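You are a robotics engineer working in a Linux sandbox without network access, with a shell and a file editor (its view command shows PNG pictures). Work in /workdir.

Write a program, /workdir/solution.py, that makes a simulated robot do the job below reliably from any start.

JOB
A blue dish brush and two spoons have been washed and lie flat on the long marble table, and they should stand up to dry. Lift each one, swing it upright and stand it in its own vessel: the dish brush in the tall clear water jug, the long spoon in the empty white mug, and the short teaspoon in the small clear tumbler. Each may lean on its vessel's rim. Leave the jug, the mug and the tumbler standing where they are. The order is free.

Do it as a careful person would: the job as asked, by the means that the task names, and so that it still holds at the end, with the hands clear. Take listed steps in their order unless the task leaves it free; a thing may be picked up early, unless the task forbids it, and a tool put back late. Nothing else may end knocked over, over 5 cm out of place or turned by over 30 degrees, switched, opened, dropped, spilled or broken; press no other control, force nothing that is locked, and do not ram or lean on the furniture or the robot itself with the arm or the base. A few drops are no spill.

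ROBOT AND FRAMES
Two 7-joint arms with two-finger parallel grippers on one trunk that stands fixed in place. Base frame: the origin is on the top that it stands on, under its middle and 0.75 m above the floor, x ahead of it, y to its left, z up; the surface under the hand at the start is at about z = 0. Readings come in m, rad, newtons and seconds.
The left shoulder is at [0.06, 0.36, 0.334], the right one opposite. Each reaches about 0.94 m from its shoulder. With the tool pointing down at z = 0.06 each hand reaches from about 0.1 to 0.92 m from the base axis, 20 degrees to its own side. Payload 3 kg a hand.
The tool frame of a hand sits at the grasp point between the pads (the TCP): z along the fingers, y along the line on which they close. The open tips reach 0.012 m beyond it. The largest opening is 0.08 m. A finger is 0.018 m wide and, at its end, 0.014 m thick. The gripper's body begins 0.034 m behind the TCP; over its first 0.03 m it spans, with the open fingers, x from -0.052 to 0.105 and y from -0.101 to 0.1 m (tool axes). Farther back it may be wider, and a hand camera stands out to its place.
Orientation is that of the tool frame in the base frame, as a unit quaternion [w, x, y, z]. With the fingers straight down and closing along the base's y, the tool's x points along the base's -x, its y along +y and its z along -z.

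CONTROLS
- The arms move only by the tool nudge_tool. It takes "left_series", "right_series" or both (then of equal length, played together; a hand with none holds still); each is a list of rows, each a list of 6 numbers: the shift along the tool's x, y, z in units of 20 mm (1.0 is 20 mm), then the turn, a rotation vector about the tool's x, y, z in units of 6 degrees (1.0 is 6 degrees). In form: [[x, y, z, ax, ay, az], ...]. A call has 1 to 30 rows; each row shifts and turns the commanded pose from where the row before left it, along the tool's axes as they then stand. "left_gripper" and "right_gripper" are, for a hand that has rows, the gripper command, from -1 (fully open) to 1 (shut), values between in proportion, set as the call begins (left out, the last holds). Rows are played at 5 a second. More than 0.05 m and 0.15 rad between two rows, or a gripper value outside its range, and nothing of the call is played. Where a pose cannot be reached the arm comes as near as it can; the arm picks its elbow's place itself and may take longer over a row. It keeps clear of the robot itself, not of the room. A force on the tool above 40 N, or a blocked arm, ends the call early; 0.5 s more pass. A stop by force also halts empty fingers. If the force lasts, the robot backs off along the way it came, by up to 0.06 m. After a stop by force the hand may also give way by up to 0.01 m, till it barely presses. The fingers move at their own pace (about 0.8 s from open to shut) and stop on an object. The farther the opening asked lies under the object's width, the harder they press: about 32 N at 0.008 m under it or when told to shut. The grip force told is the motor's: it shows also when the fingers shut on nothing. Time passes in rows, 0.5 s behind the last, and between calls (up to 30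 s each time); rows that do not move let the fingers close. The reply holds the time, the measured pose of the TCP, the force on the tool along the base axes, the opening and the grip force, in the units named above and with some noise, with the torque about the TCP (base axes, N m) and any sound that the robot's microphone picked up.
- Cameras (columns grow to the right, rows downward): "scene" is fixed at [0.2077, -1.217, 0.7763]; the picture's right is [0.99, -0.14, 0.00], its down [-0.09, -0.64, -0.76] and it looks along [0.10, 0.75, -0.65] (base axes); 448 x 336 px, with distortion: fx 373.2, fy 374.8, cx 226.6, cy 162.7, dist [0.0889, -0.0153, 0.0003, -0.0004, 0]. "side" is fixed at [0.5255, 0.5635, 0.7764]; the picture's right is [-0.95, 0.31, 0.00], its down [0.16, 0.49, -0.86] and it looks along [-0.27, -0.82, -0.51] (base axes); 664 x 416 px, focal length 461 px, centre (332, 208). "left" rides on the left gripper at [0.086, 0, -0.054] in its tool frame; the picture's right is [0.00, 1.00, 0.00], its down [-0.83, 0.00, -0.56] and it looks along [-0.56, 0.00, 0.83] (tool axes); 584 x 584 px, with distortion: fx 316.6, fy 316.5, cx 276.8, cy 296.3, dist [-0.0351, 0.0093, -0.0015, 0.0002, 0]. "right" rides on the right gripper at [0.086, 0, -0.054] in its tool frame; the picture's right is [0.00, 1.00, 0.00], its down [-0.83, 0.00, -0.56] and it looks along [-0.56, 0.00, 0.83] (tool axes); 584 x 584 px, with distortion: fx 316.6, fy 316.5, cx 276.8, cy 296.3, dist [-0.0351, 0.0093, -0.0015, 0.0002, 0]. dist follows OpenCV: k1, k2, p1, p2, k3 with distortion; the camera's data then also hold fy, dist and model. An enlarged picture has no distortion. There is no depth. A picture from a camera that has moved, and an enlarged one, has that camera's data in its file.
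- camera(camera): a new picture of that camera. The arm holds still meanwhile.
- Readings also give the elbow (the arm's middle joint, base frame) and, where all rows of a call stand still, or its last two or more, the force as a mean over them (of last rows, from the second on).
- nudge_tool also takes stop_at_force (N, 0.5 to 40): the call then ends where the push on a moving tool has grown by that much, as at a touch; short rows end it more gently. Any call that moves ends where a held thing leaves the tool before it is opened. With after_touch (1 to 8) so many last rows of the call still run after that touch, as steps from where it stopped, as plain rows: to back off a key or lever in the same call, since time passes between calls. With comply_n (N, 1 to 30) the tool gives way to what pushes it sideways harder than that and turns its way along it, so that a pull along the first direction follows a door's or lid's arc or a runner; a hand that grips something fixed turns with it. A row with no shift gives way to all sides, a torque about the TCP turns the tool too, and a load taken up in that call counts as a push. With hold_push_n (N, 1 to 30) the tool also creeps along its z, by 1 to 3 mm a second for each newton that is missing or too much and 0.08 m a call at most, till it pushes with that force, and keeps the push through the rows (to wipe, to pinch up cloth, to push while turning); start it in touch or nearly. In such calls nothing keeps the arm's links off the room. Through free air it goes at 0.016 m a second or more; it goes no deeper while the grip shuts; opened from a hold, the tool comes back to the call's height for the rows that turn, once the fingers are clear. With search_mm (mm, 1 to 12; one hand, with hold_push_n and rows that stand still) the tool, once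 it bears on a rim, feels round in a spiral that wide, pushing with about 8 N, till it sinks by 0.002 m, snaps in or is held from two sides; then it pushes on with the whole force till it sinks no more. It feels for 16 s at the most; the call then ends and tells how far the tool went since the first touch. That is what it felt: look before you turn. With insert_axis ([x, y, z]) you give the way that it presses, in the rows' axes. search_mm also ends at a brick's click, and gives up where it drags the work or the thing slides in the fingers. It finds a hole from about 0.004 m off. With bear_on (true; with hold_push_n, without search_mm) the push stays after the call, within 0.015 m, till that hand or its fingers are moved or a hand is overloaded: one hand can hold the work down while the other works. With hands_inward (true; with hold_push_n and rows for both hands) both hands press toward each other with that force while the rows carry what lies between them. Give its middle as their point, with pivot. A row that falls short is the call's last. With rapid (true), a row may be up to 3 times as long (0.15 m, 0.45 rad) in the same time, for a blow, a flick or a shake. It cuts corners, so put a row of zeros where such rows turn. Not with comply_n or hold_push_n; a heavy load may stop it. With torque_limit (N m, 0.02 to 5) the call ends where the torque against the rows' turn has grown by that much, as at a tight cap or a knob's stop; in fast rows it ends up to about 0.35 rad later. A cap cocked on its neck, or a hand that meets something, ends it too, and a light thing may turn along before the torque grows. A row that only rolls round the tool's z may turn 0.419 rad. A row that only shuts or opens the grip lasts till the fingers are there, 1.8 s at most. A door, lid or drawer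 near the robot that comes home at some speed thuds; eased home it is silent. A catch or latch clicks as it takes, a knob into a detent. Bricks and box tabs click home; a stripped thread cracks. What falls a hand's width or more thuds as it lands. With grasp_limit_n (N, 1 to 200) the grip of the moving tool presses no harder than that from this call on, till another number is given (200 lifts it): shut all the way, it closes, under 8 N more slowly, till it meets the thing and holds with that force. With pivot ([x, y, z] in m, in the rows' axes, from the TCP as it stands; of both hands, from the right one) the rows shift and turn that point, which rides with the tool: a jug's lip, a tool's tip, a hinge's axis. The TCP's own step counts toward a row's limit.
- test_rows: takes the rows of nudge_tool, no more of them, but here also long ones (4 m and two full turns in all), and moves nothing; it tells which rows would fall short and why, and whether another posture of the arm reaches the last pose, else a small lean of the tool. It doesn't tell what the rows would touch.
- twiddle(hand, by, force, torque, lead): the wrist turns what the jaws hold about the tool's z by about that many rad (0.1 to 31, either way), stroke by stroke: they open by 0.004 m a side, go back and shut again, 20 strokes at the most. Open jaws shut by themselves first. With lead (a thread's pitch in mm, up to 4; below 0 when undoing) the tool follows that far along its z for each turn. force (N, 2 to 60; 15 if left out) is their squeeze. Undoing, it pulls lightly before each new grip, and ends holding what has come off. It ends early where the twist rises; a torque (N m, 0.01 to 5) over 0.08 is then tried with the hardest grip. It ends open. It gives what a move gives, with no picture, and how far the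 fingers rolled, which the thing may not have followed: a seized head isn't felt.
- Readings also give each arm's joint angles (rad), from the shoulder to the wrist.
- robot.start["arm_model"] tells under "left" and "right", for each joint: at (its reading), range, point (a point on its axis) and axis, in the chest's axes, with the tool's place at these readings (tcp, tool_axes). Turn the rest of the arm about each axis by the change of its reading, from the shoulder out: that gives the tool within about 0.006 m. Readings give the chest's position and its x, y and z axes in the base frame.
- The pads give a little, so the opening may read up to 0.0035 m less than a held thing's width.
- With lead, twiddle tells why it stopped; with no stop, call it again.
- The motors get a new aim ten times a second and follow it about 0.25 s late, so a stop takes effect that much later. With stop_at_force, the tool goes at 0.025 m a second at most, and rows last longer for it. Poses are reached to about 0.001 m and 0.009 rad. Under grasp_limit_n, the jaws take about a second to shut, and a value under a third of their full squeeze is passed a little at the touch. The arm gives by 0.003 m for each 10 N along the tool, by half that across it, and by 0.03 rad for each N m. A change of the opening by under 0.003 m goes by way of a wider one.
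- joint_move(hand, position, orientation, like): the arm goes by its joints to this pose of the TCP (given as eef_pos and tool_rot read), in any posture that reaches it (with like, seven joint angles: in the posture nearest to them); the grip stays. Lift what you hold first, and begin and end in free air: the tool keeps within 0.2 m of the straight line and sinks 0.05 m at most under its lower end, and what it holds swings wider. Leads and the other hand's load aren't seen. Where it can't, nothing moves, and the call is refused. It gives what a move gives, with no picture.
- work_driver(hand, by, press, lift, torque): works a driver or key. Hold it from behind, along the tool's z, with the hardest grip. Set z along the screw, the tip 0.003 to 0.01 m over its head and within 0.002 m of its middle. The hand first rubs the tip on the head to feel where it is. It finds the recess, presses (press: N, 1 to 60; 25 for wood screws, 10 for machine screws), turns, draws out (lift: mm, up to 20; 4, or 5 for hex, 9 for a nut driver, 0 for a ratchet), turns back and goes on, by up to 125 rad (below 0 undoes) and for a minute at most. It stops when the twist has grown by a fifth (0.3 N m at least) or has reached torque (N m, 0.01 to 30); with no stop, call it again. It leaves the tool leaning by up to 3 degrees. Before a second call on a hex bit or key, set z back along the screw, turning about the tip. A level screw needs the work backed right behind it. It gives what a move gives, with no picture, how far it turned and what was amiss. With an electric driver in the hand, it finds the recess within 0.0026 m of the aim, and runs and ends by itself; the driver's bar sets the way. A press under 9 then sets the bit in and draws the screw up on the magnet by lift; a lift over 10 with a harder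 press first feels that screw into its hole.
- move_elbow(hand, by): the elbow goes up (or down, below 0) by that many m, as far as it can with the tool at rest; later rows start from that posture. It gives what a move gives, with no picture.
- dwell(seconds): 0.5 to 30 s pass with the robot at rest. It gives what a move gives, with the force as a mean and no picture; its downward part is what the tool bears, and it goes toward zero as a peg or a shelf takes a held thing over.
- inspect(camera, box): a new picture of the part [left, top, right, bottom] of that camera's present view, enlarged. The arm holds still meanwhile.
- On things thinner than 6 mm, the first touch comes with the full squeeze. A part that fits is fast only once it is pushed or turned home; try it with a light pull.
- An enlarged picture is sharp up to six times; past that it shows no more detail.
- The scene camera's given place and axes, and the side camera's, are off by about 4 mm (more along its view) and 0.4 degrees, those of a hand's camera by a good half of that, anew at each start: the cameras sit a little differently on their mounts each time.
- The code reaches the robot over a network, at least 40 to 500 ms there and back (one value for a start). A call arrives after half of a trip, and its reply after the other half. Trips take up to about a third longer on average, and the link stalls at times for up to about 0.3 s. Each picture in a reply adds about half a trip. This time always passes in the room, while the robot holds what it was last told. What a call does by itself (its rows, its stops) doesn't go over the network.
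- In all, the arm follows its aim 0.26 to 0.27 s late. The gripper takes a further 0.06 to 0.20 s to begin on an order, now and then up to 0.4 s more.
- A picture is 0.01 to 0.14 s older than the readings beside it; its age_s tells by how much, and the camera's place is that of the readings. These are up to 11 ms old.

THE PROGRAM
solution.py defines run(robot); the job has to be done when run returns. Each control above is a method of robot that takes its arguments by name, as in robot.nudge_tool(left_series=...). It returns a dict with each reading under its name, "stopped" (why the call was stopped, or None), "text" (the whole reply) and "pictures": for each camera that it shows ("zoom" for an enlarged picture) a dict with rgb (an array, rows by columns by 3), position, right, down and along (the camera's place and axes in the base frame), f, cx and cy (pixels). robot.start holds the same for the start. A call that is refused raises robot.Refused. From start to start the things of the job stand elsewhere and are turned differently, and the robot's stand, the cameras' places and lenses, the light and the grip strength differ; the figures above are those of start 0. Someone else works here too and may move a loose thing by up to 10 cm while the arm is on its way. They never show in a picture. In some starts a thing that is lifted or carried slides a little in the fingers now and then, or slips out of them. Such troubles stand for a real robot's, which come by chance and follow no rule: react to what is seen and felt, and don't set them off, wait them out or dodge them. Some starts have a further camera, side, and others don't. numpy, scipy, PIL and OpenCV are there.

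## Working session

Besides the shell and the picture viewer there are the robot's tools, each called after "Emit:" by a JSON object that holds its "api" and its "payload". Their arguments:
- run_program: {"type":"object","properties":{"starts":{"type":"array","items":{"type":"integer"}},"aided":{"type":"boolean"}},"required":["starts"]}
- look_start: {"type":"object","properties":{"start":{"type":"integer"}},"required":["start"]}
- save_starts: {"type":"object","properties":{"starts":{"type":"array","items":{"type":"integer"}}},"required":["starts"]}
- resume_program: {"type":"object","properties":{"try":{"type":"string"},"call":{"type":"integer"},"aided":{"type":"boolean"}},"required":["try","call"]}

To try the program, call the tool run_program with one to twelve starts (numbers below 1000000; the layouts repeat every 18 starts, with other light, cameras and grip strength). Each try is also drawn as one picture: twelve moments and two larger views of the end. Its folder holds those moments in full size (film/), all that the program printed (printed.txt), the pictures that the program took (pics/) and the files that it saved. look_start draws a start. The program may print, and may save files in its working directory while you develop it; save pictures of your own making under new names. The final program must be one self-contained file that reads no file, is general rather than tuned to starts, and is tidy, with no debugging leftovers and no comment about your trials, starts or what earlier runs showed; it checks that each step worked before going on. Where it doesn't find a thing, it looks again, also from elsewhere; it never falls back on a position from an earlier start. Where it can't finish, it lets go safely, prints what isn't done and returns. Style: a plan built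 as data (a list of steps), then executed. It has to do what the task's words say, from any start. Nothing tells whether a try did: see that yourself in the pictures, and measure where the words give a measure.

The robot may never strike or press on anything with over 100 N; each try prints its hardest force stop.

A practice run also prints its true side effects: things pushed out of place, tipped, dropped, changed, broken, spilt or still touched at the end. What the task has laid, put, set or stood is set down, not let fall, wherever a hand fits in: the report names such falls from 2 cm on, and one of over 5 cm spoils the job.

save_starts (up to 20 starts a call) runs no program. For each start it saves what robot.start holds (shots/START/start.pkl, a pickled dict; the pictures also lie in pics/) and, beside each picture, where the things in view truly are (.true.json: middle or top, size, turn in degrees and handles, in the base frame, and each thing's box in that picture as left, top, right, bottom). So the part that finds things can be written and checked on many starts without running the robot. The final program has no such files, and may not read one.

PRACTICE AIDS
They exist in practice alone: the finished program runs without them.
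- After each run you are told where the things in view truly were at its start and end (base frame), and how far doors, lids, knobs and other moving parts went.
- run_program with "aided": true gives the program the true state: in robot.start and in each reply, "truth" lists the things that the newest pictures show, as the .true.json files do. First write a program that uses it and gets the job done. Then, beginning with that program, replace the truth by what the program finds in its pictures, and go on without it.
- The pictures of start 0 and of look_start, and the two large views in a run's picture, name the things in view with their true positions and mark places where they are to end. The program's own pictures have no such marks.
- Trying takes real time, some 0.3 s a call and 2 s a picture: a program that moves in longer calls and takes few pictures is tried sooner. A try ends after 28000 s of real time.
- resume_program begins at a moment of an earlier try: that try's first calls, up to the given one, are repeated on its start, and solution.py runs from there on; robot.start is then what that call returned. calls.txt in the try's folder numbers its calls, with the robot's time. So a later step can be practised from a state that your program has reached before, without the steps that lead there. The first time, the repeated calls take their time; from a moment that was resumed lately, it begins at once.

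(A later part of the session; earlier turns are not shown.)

```bash
cd /workdir; ls; wc -l src/*; ls runs | tail -20
```

```text
an10.py
an11.py
an12.py
an13.py
an14.py
an15.py
an16.py
an17.py
an4.py
an5.py
an6.py
an7.py
an8.py
an9.py
bound.pkl
build.sh
draw.py
lay.py
mock.py
pics
runs
shots
solution.py
src
start0
tl.py
  181 src/body.py
   33 src/cam.py
   25 src/dev.py
   27 src/exp1.py
   19 src/exp10.py
   16 src/exp2.py
   16 src/exp3.py
   80 src/exp4.py
   18 src/exp5.py
   26 src/exp6.py
   25 src/exp7.py
   46 src/exp8.py
   17 src/exp9.py
   40 src/expb.py
   30 src/expc.py
   51 src/expp.py
   23 src/eyes_truth.py
  397 src/job.py
   99 src/kin.py
   24 src/main.py
  204 src/plan.py
  133 src/rig.py
   26 src/room.py
  102 src/sight.py
   58 src/things.py
 1716 total
003_start1
004_start1
005_start1
006_start1
007_start1
008_start1
009_start12
010_start0
011_start16
012_start0
013_start16
014_start34
014_start52
015_start34
016_start34
016_start36
017_start18
017_start19
017_start21
017_start27
```

```bash
cd /workdir; cat src/job.py
```

```text
# ---------------------------------------------------------------- the job
FOLDED = np.array([0, -0.7, 0, 2.25, 0, 1.55, 0])
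EMPTY = 0.0006
Pick = namedtuple('Pick', 'cost arm opening grasp way')
Goal = namedtuple('Goal', 'cost spot skims')
Shift = namedtuple('Shift', 'cost pick way spot skims')


class Scene:
    """What is known of the things, and the ways that it leaves the arms."""

    def __init__(self, rig):
        self.rig, self.table, self.clutter = rig, None, []
        self.spots, self.stood, self.failed = {}, {}, {arm: [] for arm in OTHER}
        self.arms, self.parks, self.arm = [], {}, None

    def solids(self, without=None):
        found = [solid for name, spot in self.spots.items() if name != without for solid in solids_of(name, spot)]
        return found + self.clutter + list(self.stood.values())

    def space(self, arm, without=None, width=None, load=None):
        other = self.rig.q(OTHER[arm]) if arm == self.arm else self.parks[OTHER[arm]]
        return Space(arm, self.rig.q(arm), other, self.table, self.solids(without), width or self.rig.width(arm), load, self.failed[arm])

    def choose_parks(self):
        """Ranks the arms by their nearness to the work, and finds each a posture out of the way."""
        work = self.table.place([0, -0.25])
        self.arms = sorted(OTHER, key=lambda arm: np.linalg.norm(SHOULDER * MIRROR[arm] - work))
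        for self.arm in self.arms:
            q = FOLDED + np.outer(np.linspace(-2.6, 2.6, 27), np.eye(7)[0])
            places = ball_places(self.arm, q, BALLS[BALLS[:, 0] >= 2])[..., :2]
            apart = np.min([np.linalg.norm(places - point[:2], axis=-1) for point in (work, 0 * UP)], (0, 2)) - 0.02 * np.abs(q[:, 0]) + 1
            self.parks[self.arm] = q[np.argmax(np.where(self.space(self.arm).gap(q, TRAVEL) > 0, apart, 0))]

    def picks(self, arm, name, spot, grasps, opening, height, most):
        """Ways for an arm to come down on a utensil with one of these grasps, best first."""
        space = self.space(arm, name, opening)
        options = descents(space, name, spot, grasps, height) if grasps else []
        costs = np.array([grasp.cost + 10 * np.linalg.norm((path[0][1] - path[-1][1])[:2]) for grasp, path in options])
        ways = clear_ways(space, [path for _, path in options], CLOSE, costs, most=most)
        return [Pick(way.cost, arm, opening, options[way.index][0], way) for way in ways]

    def lifting_pick(self, arms, name, spot):
        for arm in arms:
            picks = self.picks(arm, name, spot, lifting_grasps(name), UTENSILS[name].opening, lift_height(name), 18)
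            if picks and picks[0].cost < 10:
                return picks[0]
        return None

    def placing(self, arm, name, vessel, seat):
        """The best way for an arm to stand a utensil in its vessel, with its stance, or None."""
        centre, hold = self.spots[vessel].centre, seat_hold(name, seat)
        options = list(stances(name, VESSELS[vessel], centre, self.table.bounds))
        paths = [placing_path(hold, VESSELS[vessel], stance, centre) for stance, _ in options]
        ways = clear_ways(self.space(arm, name, UTENSILS[name].opening), paths, CLOSE, np.array([cost for _, cost in options]))
        return (ways[0], options[ways[0].index][0]) if ways else None

    def able_arms(self, name, vessel):
        return [arm for arm in self.arms if self.placing(arm, name, vessel, seat_of(name, lifting_grasps(name)[0]))]

    def free_spots(self, arms, name):
        """Clear spots round a utensil; those where one of these arms could lift it are the cheapest."""
        here, solids = self.spots[name], self.solids(name)
        moves = np.vstack([0 * UP] + [ring(far, 12 if far < 0.15 else 20) for far in (0.04, 0.08, 0.12, 0.17, 0.23, 0.31)])
        moves, turns = np.repeat(moves, 15, 0), np.tile(np.radians(np.arange(-175, 176, 25)), len(moves))
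        share, along = np.linspace(0, 1, 13)[:, None, None], sections(name, 7)[0][:, :1]
        points = (here.centre + share * moves)[:, :, None] + along * heading(here.yaw + share[..., 0] * turns)[:, :, None]
        clear = np.min([block_distance(points, solid) for solid in solids] + [self.table.inset(points) + 0.01]
                       + [rod_distance(points, *MAST[3][:2]) - MAST[3][2]], (0, 3))
        room = np.min([rod_distance(points[-1] + 0.09 * UP, a, b) - radius for a, b, radius in FEET + MAST[2:]], (0, 2))
        usable = np.flatnonzero((clear[-1] > 0.03) & (room > -0.01))
        costs = 8 * np.linalg.norm(moves, axis=1) + 0.7 * np.abs(turns) + 40 * np.clip(0.06 - np.minimum(clear[-1], room + 0.02), 0, 0.1)
        skims = clear.min(0) >= np.minimum(clear[0] - 0.002, 0.028)
        goals = [Goal(costs[i] + 3 * (not skims[i]), Spot(here.centre + moves[i], here.yaw + turns[i]), skims[i]) for i in usable]
        paths = [plumb_path(name, lifting_grasps(name)[0], goal.spot, lift_height(name)) for goal in goals]
        costs = np.array([goal.cost for goal in goals])
        totals = costs + 20
        for arm in arms:
            for way in clear_ways(self.space(arm, name, UTENSILS[name].opening), paths, 0.012, costs + 2 * self.arms.index(arm), most=80):
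                totals[way.index] = min(totals[way.index], way.cost)
        return [goals[i]._replace(cost=totals[i]) for i in np.argsort(totals)[:150]]

    def layings(self, arm, name, grasp, goals, height):
        """Ways for an arm that holds a utensil in this grasp to lay it at one of these goals."""
        paths = [plumb_path(name, grasp, goal.spot, height) for goal in goals]
        return clear_ways(self.space(arm, name, UTENSILS[name].opening), paths, CLOSE, np.array([goal.cost for goal in goals]), most=1)

    def shifting(self, arms, name):
        """A pick anywhere on a utensil, and a way to take it to a better spot: skimming the table if it can be."""
        picks = [pick._replace(cost=pick.cost + 2 * rank) for rank, arm in enumerate(self.arms) for opening in OPENINGS
                 for pick in self.picks(arm, name, self.spots[name], shifting_grasps(name, opening), opening, HOVER, 80)]
        kinds = {}
        for pick in sorted(picks, key=lambda pick: pick.cost):
            kinds.setdefault((pick.arm, *np.round(pick.way.first / 1.2), round(pick.grasp.tilt * 2), round(pick.grasp.back / 0.04)), pick)
        goals = [goal for goal in self.free_spots(arms, name) if not same_pose(lying(goal.spot), lying(self.spots[name]))]
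        near, options = [goal for goal in goals if goal.skims], []
        for pick in list(kinds.values())[:25] if goals else []:
            if any(shift.cost < pick.cost + goals[0].cost + 1 for shift in options):
                break
            paths = [skim_path(pick.way.poses[-1], grasp_hold(name, settled(pick.grasp)), goal.spot) for goal in near]
            ways = clear_ways(self.space(pick.arm, name, pick.opening), paths, CLOSE, np.array([goal.cost for goal in near]), pick.way.last, 1)
            options += [Shift(pick.cost + way.cost, pick, way, near[way.index].spot, True) for way in ways]
            if balanced(name, pick.grasp.back):
                ways = self.layings(pick.arm, name, pick.grasp, goals, 1.5 * HOVER)
                options += [Shift(pick.cost + way.cost + 4, pick, way, goals[way.index].spot, False) for way in ways]
        return min(options, key=lambda shift: shift.cost, default=None)

    def seen_from(self, q, cells):
        """How well the working hand's camera sees each cell of the table in each posture."""
        axes, origins = link_frames(self.arm, q)
        eye = origins[:, 7] + axes[:, 7] @ CAMERA_PLACE
        ray = cells - eye[:, None]
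        local, far = ray @ (axes[:, 7] @ CAMERA_AXES), np.linalg.norm(ray, axis=-1)
        across, down = local[..., 0] / np.maximum(local[..., 2], 1e-3), local[..., 1] / np.maximum(local[..., 2], 1e-3)
        inside = (np.abs(across) < 0.78) & (down > -0.8) & (down < np.where(np.abs(across) < 0.25, 0.55, 0.2))
        arms = [np.c_[ball_places(OTHER[self.arm], self.rig.q(OTHER[self.arm]), BALLS)[0], BALLS[:, 4]], BASES]
        own = BALLS[BALLS[:, 0] <= 4]
        for k, places in enumerate(ball_places(self.arm, q, own)):
            balls = np.vstack(arms + [np.c_[places, own[:, 4]]])
            offset = balls[:, :3] - eye[k]
            along = np.clip(unit(ray[k]) @ offset.T, 0, far[k][:, None])
            inside[k] &= (dot(offset, offset) - 2 * along * (unit(ray[k]) @ offset.T) + along ** 2 > balls[:, 3] ** 2).all(1)
        return inside * np.clip((0.8 - far) / 0.3, 0, 1) * np.clip(4 * (-ray[..., 2] / far - 0.6), 0, 1)

    def lookout(self, space, cells, need):
        """The posture from which the hand camera sees most of the cells that need a look, and how well it sees each."""
        rng, count = self.rig.rng, 500
        target = cells[rng.choice(len(cells), count, p=need / need.sum())]
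        eye = target + np.c_[rng.normal(0, 0.09, (count, 2)), rng.uniform(0.34, 0.5, count)]
        rot, pos = camera_pose(eye, target + np.c_[rng.normal(0, 0.06, (count, 2)), np.zeros(count)], heading(rng.uniform(0, 2 * np.pi, count)))
        q = postures(self.arm, rot, pos, ROLLS).reshape(count, -1, 7)
        effort = np.where(slack(q) > 0.2, np.linalg.norm(q - space.q, axis=-1), np.inf)
        q, effort = q[np.arange(count), effort.argmin(1)], effort.min(1)
        keep = np.argsort(effort)[:min(250, np.isfinite(effort).sum())]
        keep = keep[space.gap(q[keep], TRAVEL) > 0]
        if not len(keep):
            raise Setback('there is no place to look from')
        seen = self.seen_from(q[keep], cells)
        best = np.argmax(seen @ need / (1 + 0.12 * effort[keep]))
        return q[keep[best]], seen[best]


class Job:
    """The steps of the job. Each checks what it did, and raises a Setback if that is not as planned."""

    def __init__(self, robot):
        self.rig, self.eyes = Rig(robot), Eyes(robot)
        self.scene = Scene(self.rig)
        self.held = self.seat = self.pick = self.stance = None
        self.retreat = []

    # ------------------------------------------------------------ moving
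    @property
    def arm(self):
        return self.scene.arm

    def space(self):
        return self.scene.space(self.arm, self.held, load=load_of(self.held, self.seat) if self.held else None)

    def use(self, arm):
        """Makes this the working arm, with the other one folded away."""
        self.scene.arm = OTHER[arm]
        if np.abs(self.rig.q(self.arm) - self.scene.parks[self.arm]).max() > 0.2:
            self.travel(self.scene.parks[self.arm])
        self.scene.arm = arm

    def travel(self, q):
        self.rig.travel(self.space(), q, self.check_grip)

    def move(self, poses, step=0.02, **options):
        stopped = self.rig.slide(self.arm, poses, step, **options)
        self.check_grip()
        if stopped:
            raise Setback(f'the {self.arm} hand did not get through: {stopped}')

    def check_grip(self):
        if self.held and self.rig.width(self.arm) < EMPTY:
            name, self.held = self.held, None
            raise Setback(f'the {name} slipped out of the fingers', name)

    def feel_down(self, pose, early, late):
        """Lowers the tool to this pose and on till it touches; tells how far above the pose that was, or None."""
        before = np.inf
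        for high, step in ((early, 0.005), (-late, 0.0015)):
            while self.rig.slide(self.arm, [shifted(pose, high * UP)], step, stop_at_force=3):
                self.check_grip()
                height = self.rig.pose(self.arm)[1][2] - pose[1][2]
                if abs(height) < 0.0015 or height > before - 0.0015:
                    return height
                before = height
        return None

    def back_off(self):
        poses, self.retreat = self.retreat, []
        if poses:
            self.move(poses, 0.015)

    def let_go(self, opening):
        self.held = None
        self.rig.grip(self.arm, opening)
        self.back_off()

    # ------------------------------------------------------------ looking
    def look(self):
        return self.eyes.sight(self.rig.picture(self.arm), self.arm, self.rig.state)

    def go_and_look(self, cells, need):
        """Takes the hand camera to where it sees most of the cells that need a look, and lessens their need."""
        q, seen = self.scene.lookout(self.space(), cells, need)
        self.travel(q)
        need *= 1 - 0.7 * seen
        return self.look()

    def survey(self):
        """Finds the table, the things of the job and what else stands in the way."""
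        scene = self.scene
        sights = [self.eyes.sight(picture, camera, self.rig.state) for camera, picture in self.rig.state['pictures'].items()]
        scene.table = find_table(sights)
        scene.clutter = [block(scene.table.place([0.18, 0]), 0.24, 0, Table.HALF - [0.18, 0])]
        scene.choose_parks()
        self.use(scene.arms[0])
        cells = scene.table.cells(0.05)
        need = np.interp(scene.table.local(cells)[:, 1], [0.1, 0.35], [1, 0.1])
        for count in range(6):
            sights.append(self.go_and_look(cells, need))
        scene.table = find_table(sights)
        scene.clutter = self.eyes.boxes(sights, scene.table) + [block(scene.table.place([0.16, 0.5]), 0.27, 0, (0.22, 0.22))]
        for name in [*UTENSILS, *VESSELS]:
            scene.spots[name] = self.eyes.find(name, sights, scene.table)

    def search(self, name):
        """Looks for a thing anew, first round where it last was."""
        cells = self.scene.table.cells(0.04)
        last = self.scene.spots[name].centre
        need = 0.01 + np.exp(-np.linalg.norm(cells - last, axis=1) ** 2 / 0.03)
        sights = [self.go_and_look(cells, need) for _ in range(2)]
        self.scene.spots[name] = self.eyes.find(name, sights, self.scene.table)

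    def recheck(self, name, sight, tolerance):
        """A thing has to be where it was; tells the small move from where it was thought to be."""
        old, new = self.scene.spots[name], self.eyes.refind(name, sight, self.scene.spots[name])
        self.scene.spots[name] = new or old
        if new is None or np.linalg.norm(new.centre - old.centre) > tolerance or (name in UTENSILS and np.cos(new.yaw - old.yaw) < 0.985):
            raise Setback(f'the {name} is not where it was', name)
        return compose(lying(new), inverse(lying(old))) if name in UTENSILS else new.centre - old.centre

    def measure_seat(self, sight):
        seat = self.eyes.seat(self.held, sight, self.rig.pose(self.arm), self.seat)
        if seat is None:
            raise Setback(f'the {self.held} is not seen in the hand')
        self.seat = seat

    # ------------------------------------------------------------ handling
    def take(self, name, pick, onward=()):
        """Goes down to a lying utensil and grips it."""
        poses = pick.way.poses
        self.use(pick.arm)
        self.rig.grip(self.arm, pick.opening)
        self.scene.failed[self.arm].append(pick.way.first)
        self.travel(pick.way.first)
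        if not self.rig.reaches(self.arm, [*poses, *onward]):
            raise Setback(f'the {self.arm} hand cannot reach the {name} that way')
        self.retreat = poses[:1]
        self.move(poses[1:3])
        change = self.recheck(name, self.look(), 0.015)
        poses = [compose(change, pose) for pose in poses]
        self.retreat = poses[-2::-1]
        self.move(poses[2:5], 0.005, stop_at_force=4)
        rot, pos = poses[-1]
        on_table = pos[2] - 0.012 * abs(rot[2, 2]) - 0.009 * abs(rot[2, 0]) < 0.001
        touch = self.feel_down(poses[-1], 0.004, 0.003 * on_table)
        if touch is not None and touch > 0.0025:
            raise Setback(f'the fingers came down on something beside the {name}', name)
        self.recheck(name, self.look(), 0.008)
        self.rig.grip(self.arm, 0)
        note('width', self.rig.width(self.arm), touch)
        if self.rig.width(self.arm) < EMPTY:
            raise Setback(f'the fingers shut beside the {name}', name)
        self.scene.failed[self.arm].pop()

    def lay(self, way, spot, slope=0.0):
        """Lays the held utensil at a spot; where it slopes, its low end first."""
        name, rest = self.held, way.poses[-1]
        self.travel(way.first)
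        reach = length_of(name) - self.seat.back
        arc = [reach * (np.sin(angle) * UP + (1 - np.cos(angle)) * heading(spot.yaw)) for angle in np.linspace(slope, 0, 5)]
        self.rig.slide(self.arm, [shifted(rest, by + 0.002 * UP) for by in [arc[0] + 0.03 * UP, *arc]], 0.005, stop_at_force=8)
        self.scene.spots[name], self.retreat = spot, way.poses[-2::-1]
        self.let_go(UTENSILS[name].opening)

    def shift(self, arms, name):
        shift = self.scene.shifting(arms, name)
        if not shift:
            raise Setback(f'there is no room to grip the {name}')
        note('shift', shift.pick.arm, name, shift.pick.grasp, 'skim' if shift.skims else 'HIGH', shift.spot, shift.cost)
        path = shift.way.poses
        self.take(name, shift.pick, path[1:-3:2] if shift.skims else [])
        if shift.skims:
            self.retreat = [shifted(self.rig.aim[self.arm], HOVER * UP)]
            self.move([shifted(self.rig.aim[self.arm], SKIM * UP), *path[1:-2]], 0.012)
            self.scene.spots[name], self.retreat = shift.spot, path[-2:]
            self.let_go(shift.pick.opening)
        else:
            self.held, self.seat = name, seat_of(name, shift.pick.grasp)
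            self.back_off()
            self.lay(shift.way, shift.spot)
        self.recheck(name, self.look(), 0.03)

    def make_room(self, name, vessel):
        """Finds a way to grip a utensil near its handle's end, shifting it first to where there is one."""
        arms = self.scene.able_arms(name, vessel)
        if not arms:
            raise Setback(f'neither hand can get over the {vessel}')
        for _ in range(3):
            self.pick = self.scene.lifting_pick(arms, name, self.scene.spots[name])
            if self.pick:
                return
            self.shift(arms, name)
        raise Setback(f'there is no room to lift the {name}')

    def lift(self, name, vessel):
        note('lift', self.pick.arm, name, self.pick.grasp, self.pick.cost)
        self.take(name, self.pick)
        self.held, self.seat = name, seat_of(name, self.pick.grasp)
        self.back_off()
        self.measure_seat(self.look())

    def path(self, vessel):
        return placing_path(seat_hold(self.held, self.seat), VESSELS[vessel], self.stance, self.scene.spots[vessel].centre)

    def bring(self, name, vessel):
        """Carries the held utensil to above its vessel, and makes sure of both."""
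        for _ in range(4):
            found = self.scene.placing(self.arm, name, vessel, self.seat)
            if not found:
                raise Setback(f'there is no room for the hand over the {vessel}')
            way, self.stance = found
            note('place', way.cost, way.first)
            self.scene.failed[self.arm].append(way.first)
            self.travel(way.first)
            self.scene.failed[self.arm].pop()
            sight = self.look()
            self.measure_seat(sight)
            self.recheck(vessel, sight, 0.15)
            path, space = self.path(vessel), self.scene.space(self.arm, name, UTENSILS[name].opening)
            near = np.linalg.norm(path[0][1] - way.poses[0][1]) < 0.03
            if near and clear_ways(space, [[self.rig.aim[self.arm], *path[1:]]], CLOSE / 2, np.zeros(1), space.q) and self.rig.reaches(self.arm, path[1:]):
                return
        raise Setback(f'the {name} cannot be brought in line with the {vessel}')

    def lower(self, name, vessel):
        """Swings the held utensil upright and lets it down onto the vessel's floor."""
        _, over, inside, floor, *_ = self.path(vessel)
        self.move([over])
        self.retreat = [over]
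        if self.feel_down(inside, 0, 0) is not None:
            raise Setback(f'the {name} met something at the rim of the {vessel}')
        self.recheck(vessel, self.look(), 0.01)
        touch = self.feel_down(floor, 0.01, 0.015)
        note('floor', touch)
        self.check_grip()
        if touch is None:
            raise Setback(f'the {name} did not meet the floor of the {vessel}')
        self.seat = self.seat._replace(back=self.seat.back - touch - 0.001)

    def release(self, name, vessel):
        """Leans the utensil toward the rim and leaves it there."""
        *_, floor, leaning, half, clear = self.path(vessel)
        self.move([floor])
        self.rig.slide(self.arm, [leaning], 0.005, stop_at_force=3)
        self.retreat = [half, clear]
        del self.scene.spots[name]
        self.scene.stood[name] = stood_solid(name, VESSELS[vessel], self.scene.spots[vessel].centre)
        self.let_go(UTENSILS[name].opening)
        self.look()

    def put_down(self):
        """Lays the held utensil on a free part of the table."""
        name, (back, pitch, *_) = self.held, self.seat
        side = 1 if pitch > -np.pi / 4 else -1
        grasp = Grasp(0, back, min(np.pi / 2 - side * pitch, np.pi / 4), side, 0.0, 0.0)
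        goals = self.scene.free_spots([self.arm], name)
        ways = self.scene.layings(self.arm, name, grasp, goals, 1.5 * HOVER if balanced(name, back) else lift_height(name))
        if not ways:
            raise Setback(f'there is no room to put the {name} down')
        self.lay(ways[0], goals[ways[0].index].spot, np.pi / 2 - grasp.tilt - side * pitch)

    def recover(self, name, lost):
        """Gets the hand clear after a setback, and looks for what was not where it should be."""
        if self.held:
            self.back_off()
        else:
            self.let_go(max(self.rig.width(self.arm), UTENSILS[name].opening))
        if lost:
            self.search(lost)
```

```bash
cd /workdir; cat src/kin.py src/cam.py src/body.py src/rig.py
```

```text
from collections import namedtuple
from functools import cache
from itertools import product

import cv2
import numpy as np
from scipy.sparse import csr_matrix
from scipy.sparse.csgraph import connected_components, dijkstra
from scipy.spatial.transform import Rotation

# ---------------------------------------------------------------- kinematics
# The right arm is modelled; the left one is its mirror image.
SHOULDER = np.array([0.06, -0.36, 0.334])
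MIRROR = {'left': np.array([1., -1, 1]), 'right': np.ones(3)}
UPPER, FORE, CRANK, WRIST, HAND = 0.316, 0.384, 0.0825, 0.088, 0.207
LINKS = [(0, 0, 0), (0, 0, -1), (0, UPPER, 1), (CRANK, 0, 1), (-CRANK, FORE, -1), (0, 0, 1), (WRIST, 0, 1)]
SIGN = np.array([1, 1, 1, -1, 1, -1, 1.])
ZERO = np.array([0, 0, 0, 0, 0, np.pi, 0])
LOW = np.array([-2.862, -1.727, -2.862, 0.105, -2.862, -0.575, -3.647])
HIGH = np.array([2.862, 1.727, 2.862, 3.036, 2.862, 3.124, 2.076])


def unit(v):
    v = np.asarray(v, float)
    return v / (np.linalg.norm(v, axis=-1, keepdims=True) + 1e-12)


def dot(a, b):
    return np.einsum('...i,...i', a, b)


def link_frames(arm, q):
    """Axes (n, 8, 3, 3) and origins (n, 8, 3) of the seven links and the tool."""
    angle = np.atleast_2d(q) * SIGN + ZERO
    n = len(angle)
    x, y, z = (np.tile(e, (n, 1)) for e in np.eye(3))
    p = np.tile(SHOULDER, (n, 1))
    axes, origins = np.empty((n, 8, 3, 3)), np.empty((n, 8, 3))
    for i, (a, d, twist) in enumerate(LINKS):
        if twist:
            y, z = twist * z, -twist * y
        p = p + a * x + d * z
        c, s = np.cos(angle[:, i:i + 1]), np.sin(angle[:, i:i + 1])
        x, y = c * x + s * y, c * y - s * x
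        axes[:, i], origins[:, i] = np.stack([x, y, z], -1), p
    axes[:, 7], origins[:, 7] = np.stack([-x, -y, z], -1) * MIRROR[arm], p + HAND * z
    return axes * MIRROR[arm][:, None], origins * MIRROR[arm]


def tool_pose(arm, q):
    axes, origins = link_frames(arm, q)
    return axes[0, 7], origins[0, 7]


def postures(arm, rot, pos, rolls):
    """Joint angles (n, m, 4, 7) for n tool poses and m last-joint angles; NaN where there are none."""
    rot = np.reshape(rot, (-1, 1, 1, 3, 3)) * np.outer(MIRROR[arm], MIRROR[arm])
    pos = np.reshape(pos, (-1, 1, 1, 3)) * MIRROR[arm]
    rolls = np.broadcast_to(rolls, (len(rot), np.shape(rolls)[-1]))[:, :, None]
    q7 = rolls
    c7, s7 = np.cos(q7)[..., None], np.sin(q7)[..., None]
    x7, y7, z7 = -rot[..., 0], -rot[..., 1], rot[..., 2]
    x6, z6 = c7 * x7 - s7 * y7, s7 * x7 + c7 * y7
    reach = pos - HAND * z7 - WRIST * x6 - SHOULDER
    upper, fore = np.hypot(UPPER, CRANK), np.hypot(FORE, CRANK)
    with np.errstate(invalid='ignore', divide='ignore'):
        inner = np.arccos((upper ** 2 + fore ** 2 - dot(reach, reach)) / (2 * upper * fore))
        q4 = inner + np.arctan2(UPPER, CRANK) + np.arctan2(FORE, CRANK) - 2 * np.pi
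        c4, s4 = np.cos(q4), np.sin(q4)
        along, across = FORE + UPPER * c4 - CRANK * s4, CRANK * c4 + UPPER * s4 - CRANK
        u, v = dot(reach, x6), -dot(reach, z7)
        q6 = np.arctan2(u, v) + np.array([1, 1, -1, -1]) * np.arccos(along / np.hypot(u, v))
        c6, s6 = np.cos(q6)[..., None], np.sin(q6)[..., None]
        z5, x5 = s6 * x6 - c6 * z7, c6 * x6 + s6 * z7
        x4 = (reach - along[..., None] * z5) / across[..., None]
        z4 = np.cross(x4, z5)
        q5 = np.arctan2(-dot(x5, z4), dot(x5, x4))
        x3, z3 = c4[..., None] * x4 - s4[..., None] * z5, s4[..., None] * x4 + c4[..., None] * z5
        flip = np.array([1, -1, 1, -1])
        q1 = np.arctan2(flip * z3[..., 1], flip * z3[..., 0])
        q2 = flip * np.arccos(np.clip(z3[..., 2], -1, 1))
        z2 = np.stack([-np.sin(q1), np.cos(q1), 0 * q1], -1)
        q3 = np.arctan2(dot(x3, z2), dot(x3, np.cross(z2, z3)))
        q = (np.stack(np.broadcast_arrays(q1, q2, q3, q4, q5, q6, q7), -1) - ZERO) * SIGN
        middle = (LOW + HIGH) / 2
        q = (q - middle + np.pi) % (2 * np.pi) - np.pi + middle
        q[~((q >= LOW) & (q <= HIGH)).all(-1)] = np.nan
    return q
def follow(arm, q, rot, pos):
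    """The postures nearest to q (n, 7) that have these n tool poses; NaN where there is none nearby."""
    for _ in range(4):
        axes, origins = link_frames(arm, q)
        spin = axes[:, :7, :, 2] * SIGN[:, None] * MIRROR[arm][1]
        effect = np.concatenate([np.cross(spin, origins[:, 7:] - origins[:, :7]), 0.3 * spin], -1)
        miss = np.c_[pos - origins[:, 7], 0.15 * np.cross(axes[:, 7], rot, axis=1).sum(-1)]
        q = q + (effect @ np.linalg.solve(np.swapaxes(effect, 1, 2) @ effect + 1e-4 * np.eye(6), miss[..., None]))[..., 0]
    return np.where(np.abs(miss).max(-1, keepdims=True) < 0.001, q, np.nan)




# ---------------------------------------------------------------- cameras
class View:
    """One picture with the place and lens of its camera."""

    def __init__(self, picture):
        self.rgb = np.asarray(picture['rgb'])
        self.eye = np.array(picture['position'], float)
        self.axes = Rotation.from_matrix(np.array([picture[k] for k in ('right', 'down', 'along')], float).T).as_matrix()
        self.focal = np.array([picture['f'], picture.get('fy', picture['f'])], float)
        self.centre = np.array([picture['cx'], picture['cy']], float)
        self.dist = np.array(picture.get('dist', np.zeros(5)), float)

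    def project(self, points):
        local = (np.asarray(points) - self.eye) @ self.axes
        depth = np.maximum(local[..., 2], 1e-3)
        x, y = local[..., 0] / depth, local[..., 1] / depth
        k1, k2, p1, p2, k3 = self.dist
        r2 = np.minimum(x * x + y * y, 2.5)
        radial = 1 + r2 * (k1 + r2 * (k2 + r2 * k3))
        bent = np.stack([x * radial + 2 * p1 * x * y + p2 * (r2 + 2 * x * x),
                         y * radial + 2 * p2 * x * y + p1 * (r2 + 2 * y * y)], -1)
        return np.where(local[..., 2:] > 1e-3, np.clip(bent * self.focal + self.centre, -3e4, 3e4), -1e4)

    def rays(self, pixels):
        matrix = np.array([[self.focal[0], 0, self.centre[0]], [0, self.focal[1], self.centre[1]], [0, 0, 1]])
        flat = cv2.undistortPoints(np.reshape(pixels, (-1, 1, 2)).astype(float), matrix, self.dist).reshape(-1, 2)
        return np.c_[flat, np.ones(len(flat))] @ self.axes.T

    def on_level(self, pixels, height):
        rays = self.rays(pixels)
        return self.eye + rays * ((height - self.eye[2]) / rays[:, 2:])


# ---------------------------------------------------------------- the robot's body and the room
def beads(link, start, end, radius, count=2):
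    return [(link, *p, radius) for p in np.linspace(start, end, count)]


# Balls that fill the links and the hand: link, place in its frame, radius.
BALLS = np.array(
    beads(0, (0, -0.03, 0), (0, -0.075, 0), 0.058) + beads(0, (0, -0.04, -0.06), (0, -0.01, -0.11), 0.058)
    + beads(1, (0, 0, 0.03), (0, 0, 0.075), 0.058) + beads(1, (0, -0.06, 0.04), (0, -0.12, 0.005), 0.058)
    + beads(1, (0, -0.17, 0), (0, -0.22, 0), 0.06) + beads(2, (0.01, 0.005, -0.06), (0.05, 0.035, -0.03), 0.056)
    + beads(2, (0.0825, 0.02, 0), (0.0825, 0.06, 0), 0.057) + beads(3, (0, 0, 0.02), (0, 0, 0.06), 0.057)
    + beads(3, (-0.04, 0.03, 0.035), (-0.08, 0.065, 0), 0.057) + beads(4, (0, 0, -0.27), (0, 0.005, -0.22), 0.058)
    + beads(4, (0, 0.04, -0.185), (0, 0.04, -0.185), 0.05, 1) + beads(4, (0, 0.075, -0.145), (0, 0.09, -0.055), 0.036, 4)
    + beads(4, (0, 0.035, 0), (0, 0.08, 0), 0.054) + beads(5, (0, 0, 0.005), (0.045, 0, 0.005), 0.053)
    + beads(5, (0.088, 0.04, 0), (0.088, -0.012, 0), 0.05) + beads(6, (0, 0, 0.06), (0, 0, 0.085), 0.048)
    + beads(6, (-0.015, -0.04, 0.08), (-0.013, -0.072, 0.086), 0.025)
    + beads(6, (0.015, -0.04, 0.08), (0.013, -0.072, 0.086), 0.025)
    + beads(7, (0, -0.082, -0.052), (0, 0.082, -0.052), 0.022, 9) + beads(7, (0, -0.075, -0.08), (0, 0.075, -0.08), 0.028, 7)
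    + beads(7, (0, -0.068, -0.1), (0, 0.068, -0.1), 0.03, 5)
    + beads(7, (-0.035, -0.015, -0.07), (-0.035, 0.015, -0.07), 0.022)
    + beads(7, (-0.035, -0.015, -0.1), (-0.035, 0.015, -0.1), 0.022)
    + beads(7, (0.035, 0, -0.1), (0.07, 0, -0.075), 0.013, 3) + beads(7, (0.089, 0, -0.06), (0.089, 0, -0.06), 0.022, 1))
# Rods (one end, the other, radius): the mast with its foot and head, and what the arms keep out of round their feet.
MAST = [((0.007, 0, 0), (-0.163, 0, 0.81), 0.019), ((-0.163, 0, 0.81), (-0.163, 0, 1.1), 0.05),
        ((-0.1, 0, 0.088), (0.06, 0, 0.088), 0.03), ((0, 0, -0.1), (0, 0, 0.015), 0.045)]
MAST_LEAN = 0.21
FEET = [((0.062, y, 0.092), (-0.01, y, 0.087), 0.104) for y in (-0.36, 0.36)]
SWAY = np.array([1, 1.2, 0.9, 1, 0.6, 0.6, 0.35])  # how much each joint moves the arm
OTHER = {'left': 'right', 'right': 'left'}


def finger_balls(width):
    return np.array([ball for side in (-1, 1) for ball in
                     beads(7, (0, side * (width / 2 + 0.007), 0.003), (0, side * (width / 2 + 0.015), -0.025), 0.0105, 3)])


def ball_places(arm, q, balls):
    axes, origins = link_frames(arm, q)
    link = balls[:, 0].astype(int)
    return sum(axes[..., k][:, link] * balls[:, k + 1, None] for k in range(3)) + origins[:, link]


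def rod_distance(points, start, end):
    span, offset = np.subtract(end, start), points - start
    share = np.clip(offset @ span / (span @ span + 1e-12), 0, 1)
    return np.sqrt(np.maximum(dot(offset, offset) - share * (2 * offset @ span - share * (span @ span)), 0))


def cross_distance(first, second):
    square = dot(first, first)[..., None] + dot(second, second)[..., None, :] - 2 * first @ np.swapaxes(second, -1, -2)
    return np.sqrt(np.maximum(square, 0))


def block(centre, top, radius=0.0, half=(0.0, 0.0), yaw=0.0, hole=-1.0):
    """An upright solid on the table: a rectangle, grown by a radius, with a round hole if need be."""
    return np.array([centre[0], centre[1], top, radius, half[0], half[1], yaw, hole])


def block_distance(points, solid):
    x, y, top, radius, half_x, half_y, yaw, hole = solid
    dx, dy = points[..., 0] - x, points[..., 1] - y
    along = np.maximum(np.abs(dx * np.cos(yaw) + dy * np.sin(yaw)) - half_x, 0)
    across = np.maximum(np.abs(dy * np.cos(yaw) - dx * np.sin(yaw)) - half_y, 0)
    far, over = np.sqrt(along ** 2 + across ** 2), points[..., 2] - top
    out = np.maximum(far - radius, hole - far)
    return np.sqrt(np.maximum(out, 0) ** 2 + np.maximum(over, 0) ** 2) + np.minimum(np.maximum(out, over), 0)


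class Space:
    """Where one arm, with what it holds, may be. All gaps are in metres beyond the margin that is kept."""

    def __init__(self, arm, q, other_q, table, solids, width, load, shunned):
        self.arm, self.q, self.table, self.solids, self.shunned = arm, q, table, solids, shunned
        parts = [BALLS, finger_balls(width)] + ([] if load is None else [np.c_[np.full(len(load), 7), load]])
        self.balls = np.vstack(parts)
        self.link, self.radius = self.balls[:, 0], self.balls[:, 4]
        self.tips = np.arange(len(self.balls)) >= len(BALLS)
        self.load = np.arange(len(self.balls)) >= len(BALLS) + len(parts[1])
        self.other = ball_places(OTHER[arm], other_q, BALLS)[0]

    def fixed_gap(self, places, which, margin):
        """Gap of some of the balls to all that stands still."""
        radius, hand = self.radius[which], self.link[which] == 7
        near = np.where(hand, margin, np.where(self.link[which] >= 5, margin + 0.008, margin + 0.02))
        low, high = self.table.bounds
        gap = np.minimum(places - low, high - places)[..., :2].min(-1) - np.maximum(near, 0.015)
        gap = np.minimum(gap, high[2] - places[..., 2])
        gap = np.minimum(gap, places[..., 2] - np.where(self.tips[which], 3 * margin - 0.04, 2 * near - margin - 0.004))
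        low, high = places.min((0, 1), initial=9), places.max((0, 1), initial=-9)
        for solid in self.solids:
            if block_distance((low + high) / 2, solid) < np.linalg.norm(high - low) / 2 + 0.1:
                gap = np.minimum(gap, block_distance(places, solid) - near)
        for start, end, thick in MAST:
            gap = np.minimum(gap, rod_distance(places, start, end) - thick - near + np.where(hand, 0.004, 0))
        free = (self.link[which] >= 2) & ~self.load[which]
        for start, end, thick in FEET:
            gap = np.minimum(gap, np.where(free, rod_distance(places, start, end) - thick - near + 0.008, 1))
        return (gap - radius).min(-1)

    def hand_gap(self, rot, pos, margin):
        which = self.link == 7
        places = self.balls[which, 1:4] @ np.swapaxes(rot, 1, 2) + pos[:, None]
        return self.fixed_gap(places, which, margin)

    def gap(self, q, margin):
        places = ball_places(self.arm, q, self.balls)
        gap = self.fixed_gap(places[:, self.link >= 1], self.link >= 1, margin)
        pairs = [(self.link <= 1, self.link >= 5, 0.03), ((self.link >= 2) & (self.link <= 4), self.link == 7, 0.012)]
        for first, second, keep in pairs:
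            apart = cross_distance(places[:, first], places[:, second]) - self.radius[first, None] - self.radius[second]
            gap = np.minimum(gap, apart.min((1, 2)) - keep)
        apart = cross_distance(places, self.other) - self.radius[:, None] - BALLS[:, 4]
        gap = np.minimum(gap, apart.min((1, 2)) - 0.035)
        x, y, z = places[:, self.link <= 5].T
        before_mast, own_side = self.table.facing * (x + MAST_LEAN * z), -MIRROR[self.arm][1] * y
        gap = np.minimum(gap, np.maximum(before_mast, own_side).min(0) + 0.02)
        if self.load.any():
            pointing_down = -link_frames(self.arm, q)[0][:, 7, 2, 2]
            gap = np.min([gap, 0.2 * (pointing_down - 0.3), self.table.inset(places[:, self.load].mean(1))], 0)
        return gap

    def route(self, start, goal, margin, rng):
        """Joint-space corners from start to goal, or None. The margin shrinks toward an end that lacks it."""
        ends = np.array([start, goal])
        lack = np.minimum(self.gap(ends, margin) - 0.004, 0)

        def free(q):
            closeness = np.clip(1.3 - np.linalg.norm(q[:, None] - ends, axis=-1) / 0.6, 0, 1)
            return self.gap(q, margin) >= (lack * closeness).min(-1)

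        def clear(a, b):
            line = np.linspace(a, b, int(np.abs(a - b).max() / 0.035) + 2)
            return free(line[2::6]).all() and free(line).all()

        if clear(start, goal):
            return [start, goal]
        nodes, known = ends, {(0, 1): False}
        for spread in np.linspace(0.3, 1.2, 14):
            share = np.clip(rng.uniform(-0.25, 1.25, (400, 1)), 0, 1)
            new = start + share * (goal - start)
            if len(nodes) > 200:
                parts = connected_components(csr_matrix(length), directed=False)[1]
                crowding = (apart < 1.0).sum(1) * np.bincount(parts)[parts] ** 0.5
                new = nodes[rng.choice(len(nodes), 400, p=(1 / crowding) / (1 / crowding).sum())]
            new = np.clip(new + spread * rng.uniform(0.3, 1, (400, 1)) * rng.normal(size=(400, 7)), LOW + 0.1, HIGH - 0.1)
            nodes = np.vstack([nodes, new[free(new)][:120]])
            apart = cross_distance(nodes * SWAY, nodes * SWAY)
            length = np.where(apart <= np.sort(apart, axis=1)[:, :15].max(1, keepdims=True), 0.01 + apart + apart ** 2, 0)
            for _ in range(120):
                for (i, j), good in known.items():
                    length[i, j] = length[j, i] = good * apart[i, j]
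                before = dijkstra(csr_matrix(length), directed=False, indices=1, return_predecessors=True)[1]
                if before[0] < 0:
                    break
                chain = [0]
                while chain[-1] != 1:
                    chain.append(before[chain[-1]])
                for edge in zip(chain, chain[1:]):
                    if edge not in known:
                        known[edge] = known[edge[::-1]] = clear(*nodes[list(edge)])
                if all(known[edge] for edge in zip(chain, chain[1:])):
                    return shortened(list(nodes[chain]), clear, rng)
        return None


def shortened(path, clear, rng):
    """A joint-space path with its corners cut where that is clear."""
    for _ in range(40):
        (i, u), (j, v) = ((int(t), t % 1) for t in np.sort(rng.uniform(0, len(path) - 1, 2)))
        a, b = path[i] + u * (path[i + 1] - path[i]), path[j] + v * (path[j + 1] - path[j])
        if i < j and clear(a, b):
            path = path[:i + 1] + [a, b] + path[j + 1:]
    index = 0
    while index + 2 < len(path):
        if clear(path[index], path[index + 2]):
            del path[index + 1]
        else:
            index += 1
    return path


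# ---------------------------------------------------------------- driving the arms
CAMERA_PLACE = np.array([0.086, 0, -0.054])
CAMERA_AXES = np.array([[0, 1, 0], [-0.8275, 0, -0.5613], [-0.5613, 0, 0.8275]]).T
ROLLS = np.linspace(LOW[6] + 0.12, HIGH[6] - 0.12, 32)
TRAVEL, CLOSE = 0.03, 0.006
UP = np.array([0., 0, 1])


class Setback(Exception):
    """A step did not work as planned; it may be tried anew."""


def heading(yaw):
    return np.stack([np.cos(yaw), np.sin(yaw), np.zeros_like(yaw)], -1)


def ring(radius, count):
    return radius * heading(np.arange(count) * 2 * np.pi / count)


def turned(axis, angle):
    return Rotation.from_rotvec(np.asarray(axis) * np.asarray(angle)[..., None]).as_matrix()


def camera_pose(eye, target, down):
    """The tool pose that puts the hand camera at eye, looking at target, with the picture's down toward down."""
    along = unit(np.subtract(target, eye))
    down = unit(down - dot(down, along)[..., None] * along)
    rot = np.stack([np.cross(down, along), down, along], -1) @ CAMERA_AXES.T
    return rot, eye - rot @ CAMERA_PLACE


def blend(first, second, count):
    """So many poses on the straight way from the first pose to the second, which is the last of them."""
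    share = np.arange(1, count + 1)[:, None] / count
    swing = Rotation.from_matrix(first[0].T @ second[0]).as_rotvec()
    return list(zip(first[0] @ Rotation.from_rotvec(share * swing).as_matrix(), first[1] + share * (second[1] - first[1])))


def slack(q):
    return np.minimum(q - LOW, HIGH - q).min(-1)


class Rig:
    """The robot with its latest readings."""

    def __init__(self, robot):
        self.robot, self.state = robot, dict(robot.start)
        self.aim = {arm: self.pose(arm) for arm in OTHER}
        self.rng = np.random.default_rng(0)

    def q(self, arm):
        return np.array(self.state[arm + '_joint angles'])

    def pose(self, arm):
        rot = Rotation.from_quat(np.roll(self.state[arm + '_tool_rot'], -1)).as_matrix()
        return rot, np.array(self.state[arm + '_eef_pos'])

    def width(self, arm):
        return self.state[arm + '_grip_width']

    def picture(self, camera):
        return self.robot.camera(camera=camera)['pictures'][camera]

    def rows(self, arm, poses):
        rows, (rot, pos) = [], self.aim[arm]
        for next_rot, next_pos in poses:
            swing = Rotation.from_matrix(rot.T @ next_rot).as_rotvec()
            rows.append(np.r_[rot.T @ (next_pos - pos) / 0.02, swing / np.radians(6)].tolist())
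            rot, pos = next_rot, next_pos
        return rows

    def steps(self, arm, corners, step):
        poses, last = [], self.aim[arm]
        for corner in corners:
            swing = Rotation.from_matrix(last[0].T @ corner[0]).magnitude()
            poses += blend(last, corner, int(max(np.linalg.norm(corner[1] - last[1]) / step, swing / 0.08)) + 1)
            last = corner
        return poses

    def reaches(self, arm, corners):
        reply = self.robot.test_rows(**{arm + '_series': self.rows(arm, self.steps(arm, corners, 0.04)[:30])})
        return 'fall short' not in reply['text']

    def slide(self, arm, corners, step=0.02, **options):
        """Moves the tool in straight lines through these poses; tells why it stopped early, if it did."""
        poses = self.steps(arm, corners, step)
        for first in range(0, len(poses), 30):
            part = poses[first:first + 30]
            self.state = self.robot.nudge_tool(**{arm + '_series': self.rows(arm, part)}, **options)
            missed = np.linalg.norm(self.pose(arm)[1] - part[-1][1]) > 0.004
            self.aim[arm] = self.pose(arm) if self.state['stopped'] or missed else part[-1]
            if self.state['stopped'] or missed:
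                return self.state['stopped'] or 'fell short'
        return None

    def grip(self, arm, width, **options):
        orders = {arm + '_series': [[0] * 6] * 3, arm + '_gripper': float(np.clip(1 - width / 0.04, -1, 1))}
        self.state = self.robot.nudge_tool(**orders, **options)

    def hop(self, arm, q):
        rot, pos = tool_pose(arm, q)
        orientation = np.roll(Rotation.from_matrix(rot).as_quat(), 1)
        try:
            self.state = self.robot.joint_move(hand=arm, position=pos.tolist(), orientation=orientation.tolist(), like=q.tolist())
        except self.robot.Refused:
            if not self.reaches(arm, [(rot, pos)]) or self.slide(arm, [(rot, pos)], 0.03):
                raise Setback(f'the {arm} arm cannot go on along its way')
            return
        self.aim[arm] = self.pose(arm) if self.state['stopped'] else (rot, pos)
        if self.state['stopped']:
            raise Setback(self.state['stopped'])

    def travel(self, space, goal, check):
        """Takes the arm to these joint angles in short hops, with a check after each, planning anew where it strays."""
        arm = space.arm
        for _ in range(4):
            path = space.route(self.q(arm), goal, TRAVEL, self.rng)
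            if path is None:
                raise Setback(f'no clear way for the {arm} arm')
            hops = [q for a, b in zip(path, path[1:]) for q in np.linspace(a, b, int(np.abs(a - b).max() / 0.45) + 2)[1:]]
            for q in hops:
                self.hop(arm, q)
                check()
                if np.abs(self.q(arm) - q).max() > 0.15:
                    break
            else:
                return
        raise Setback(f'the {arm} arm does not keep to its way')
```

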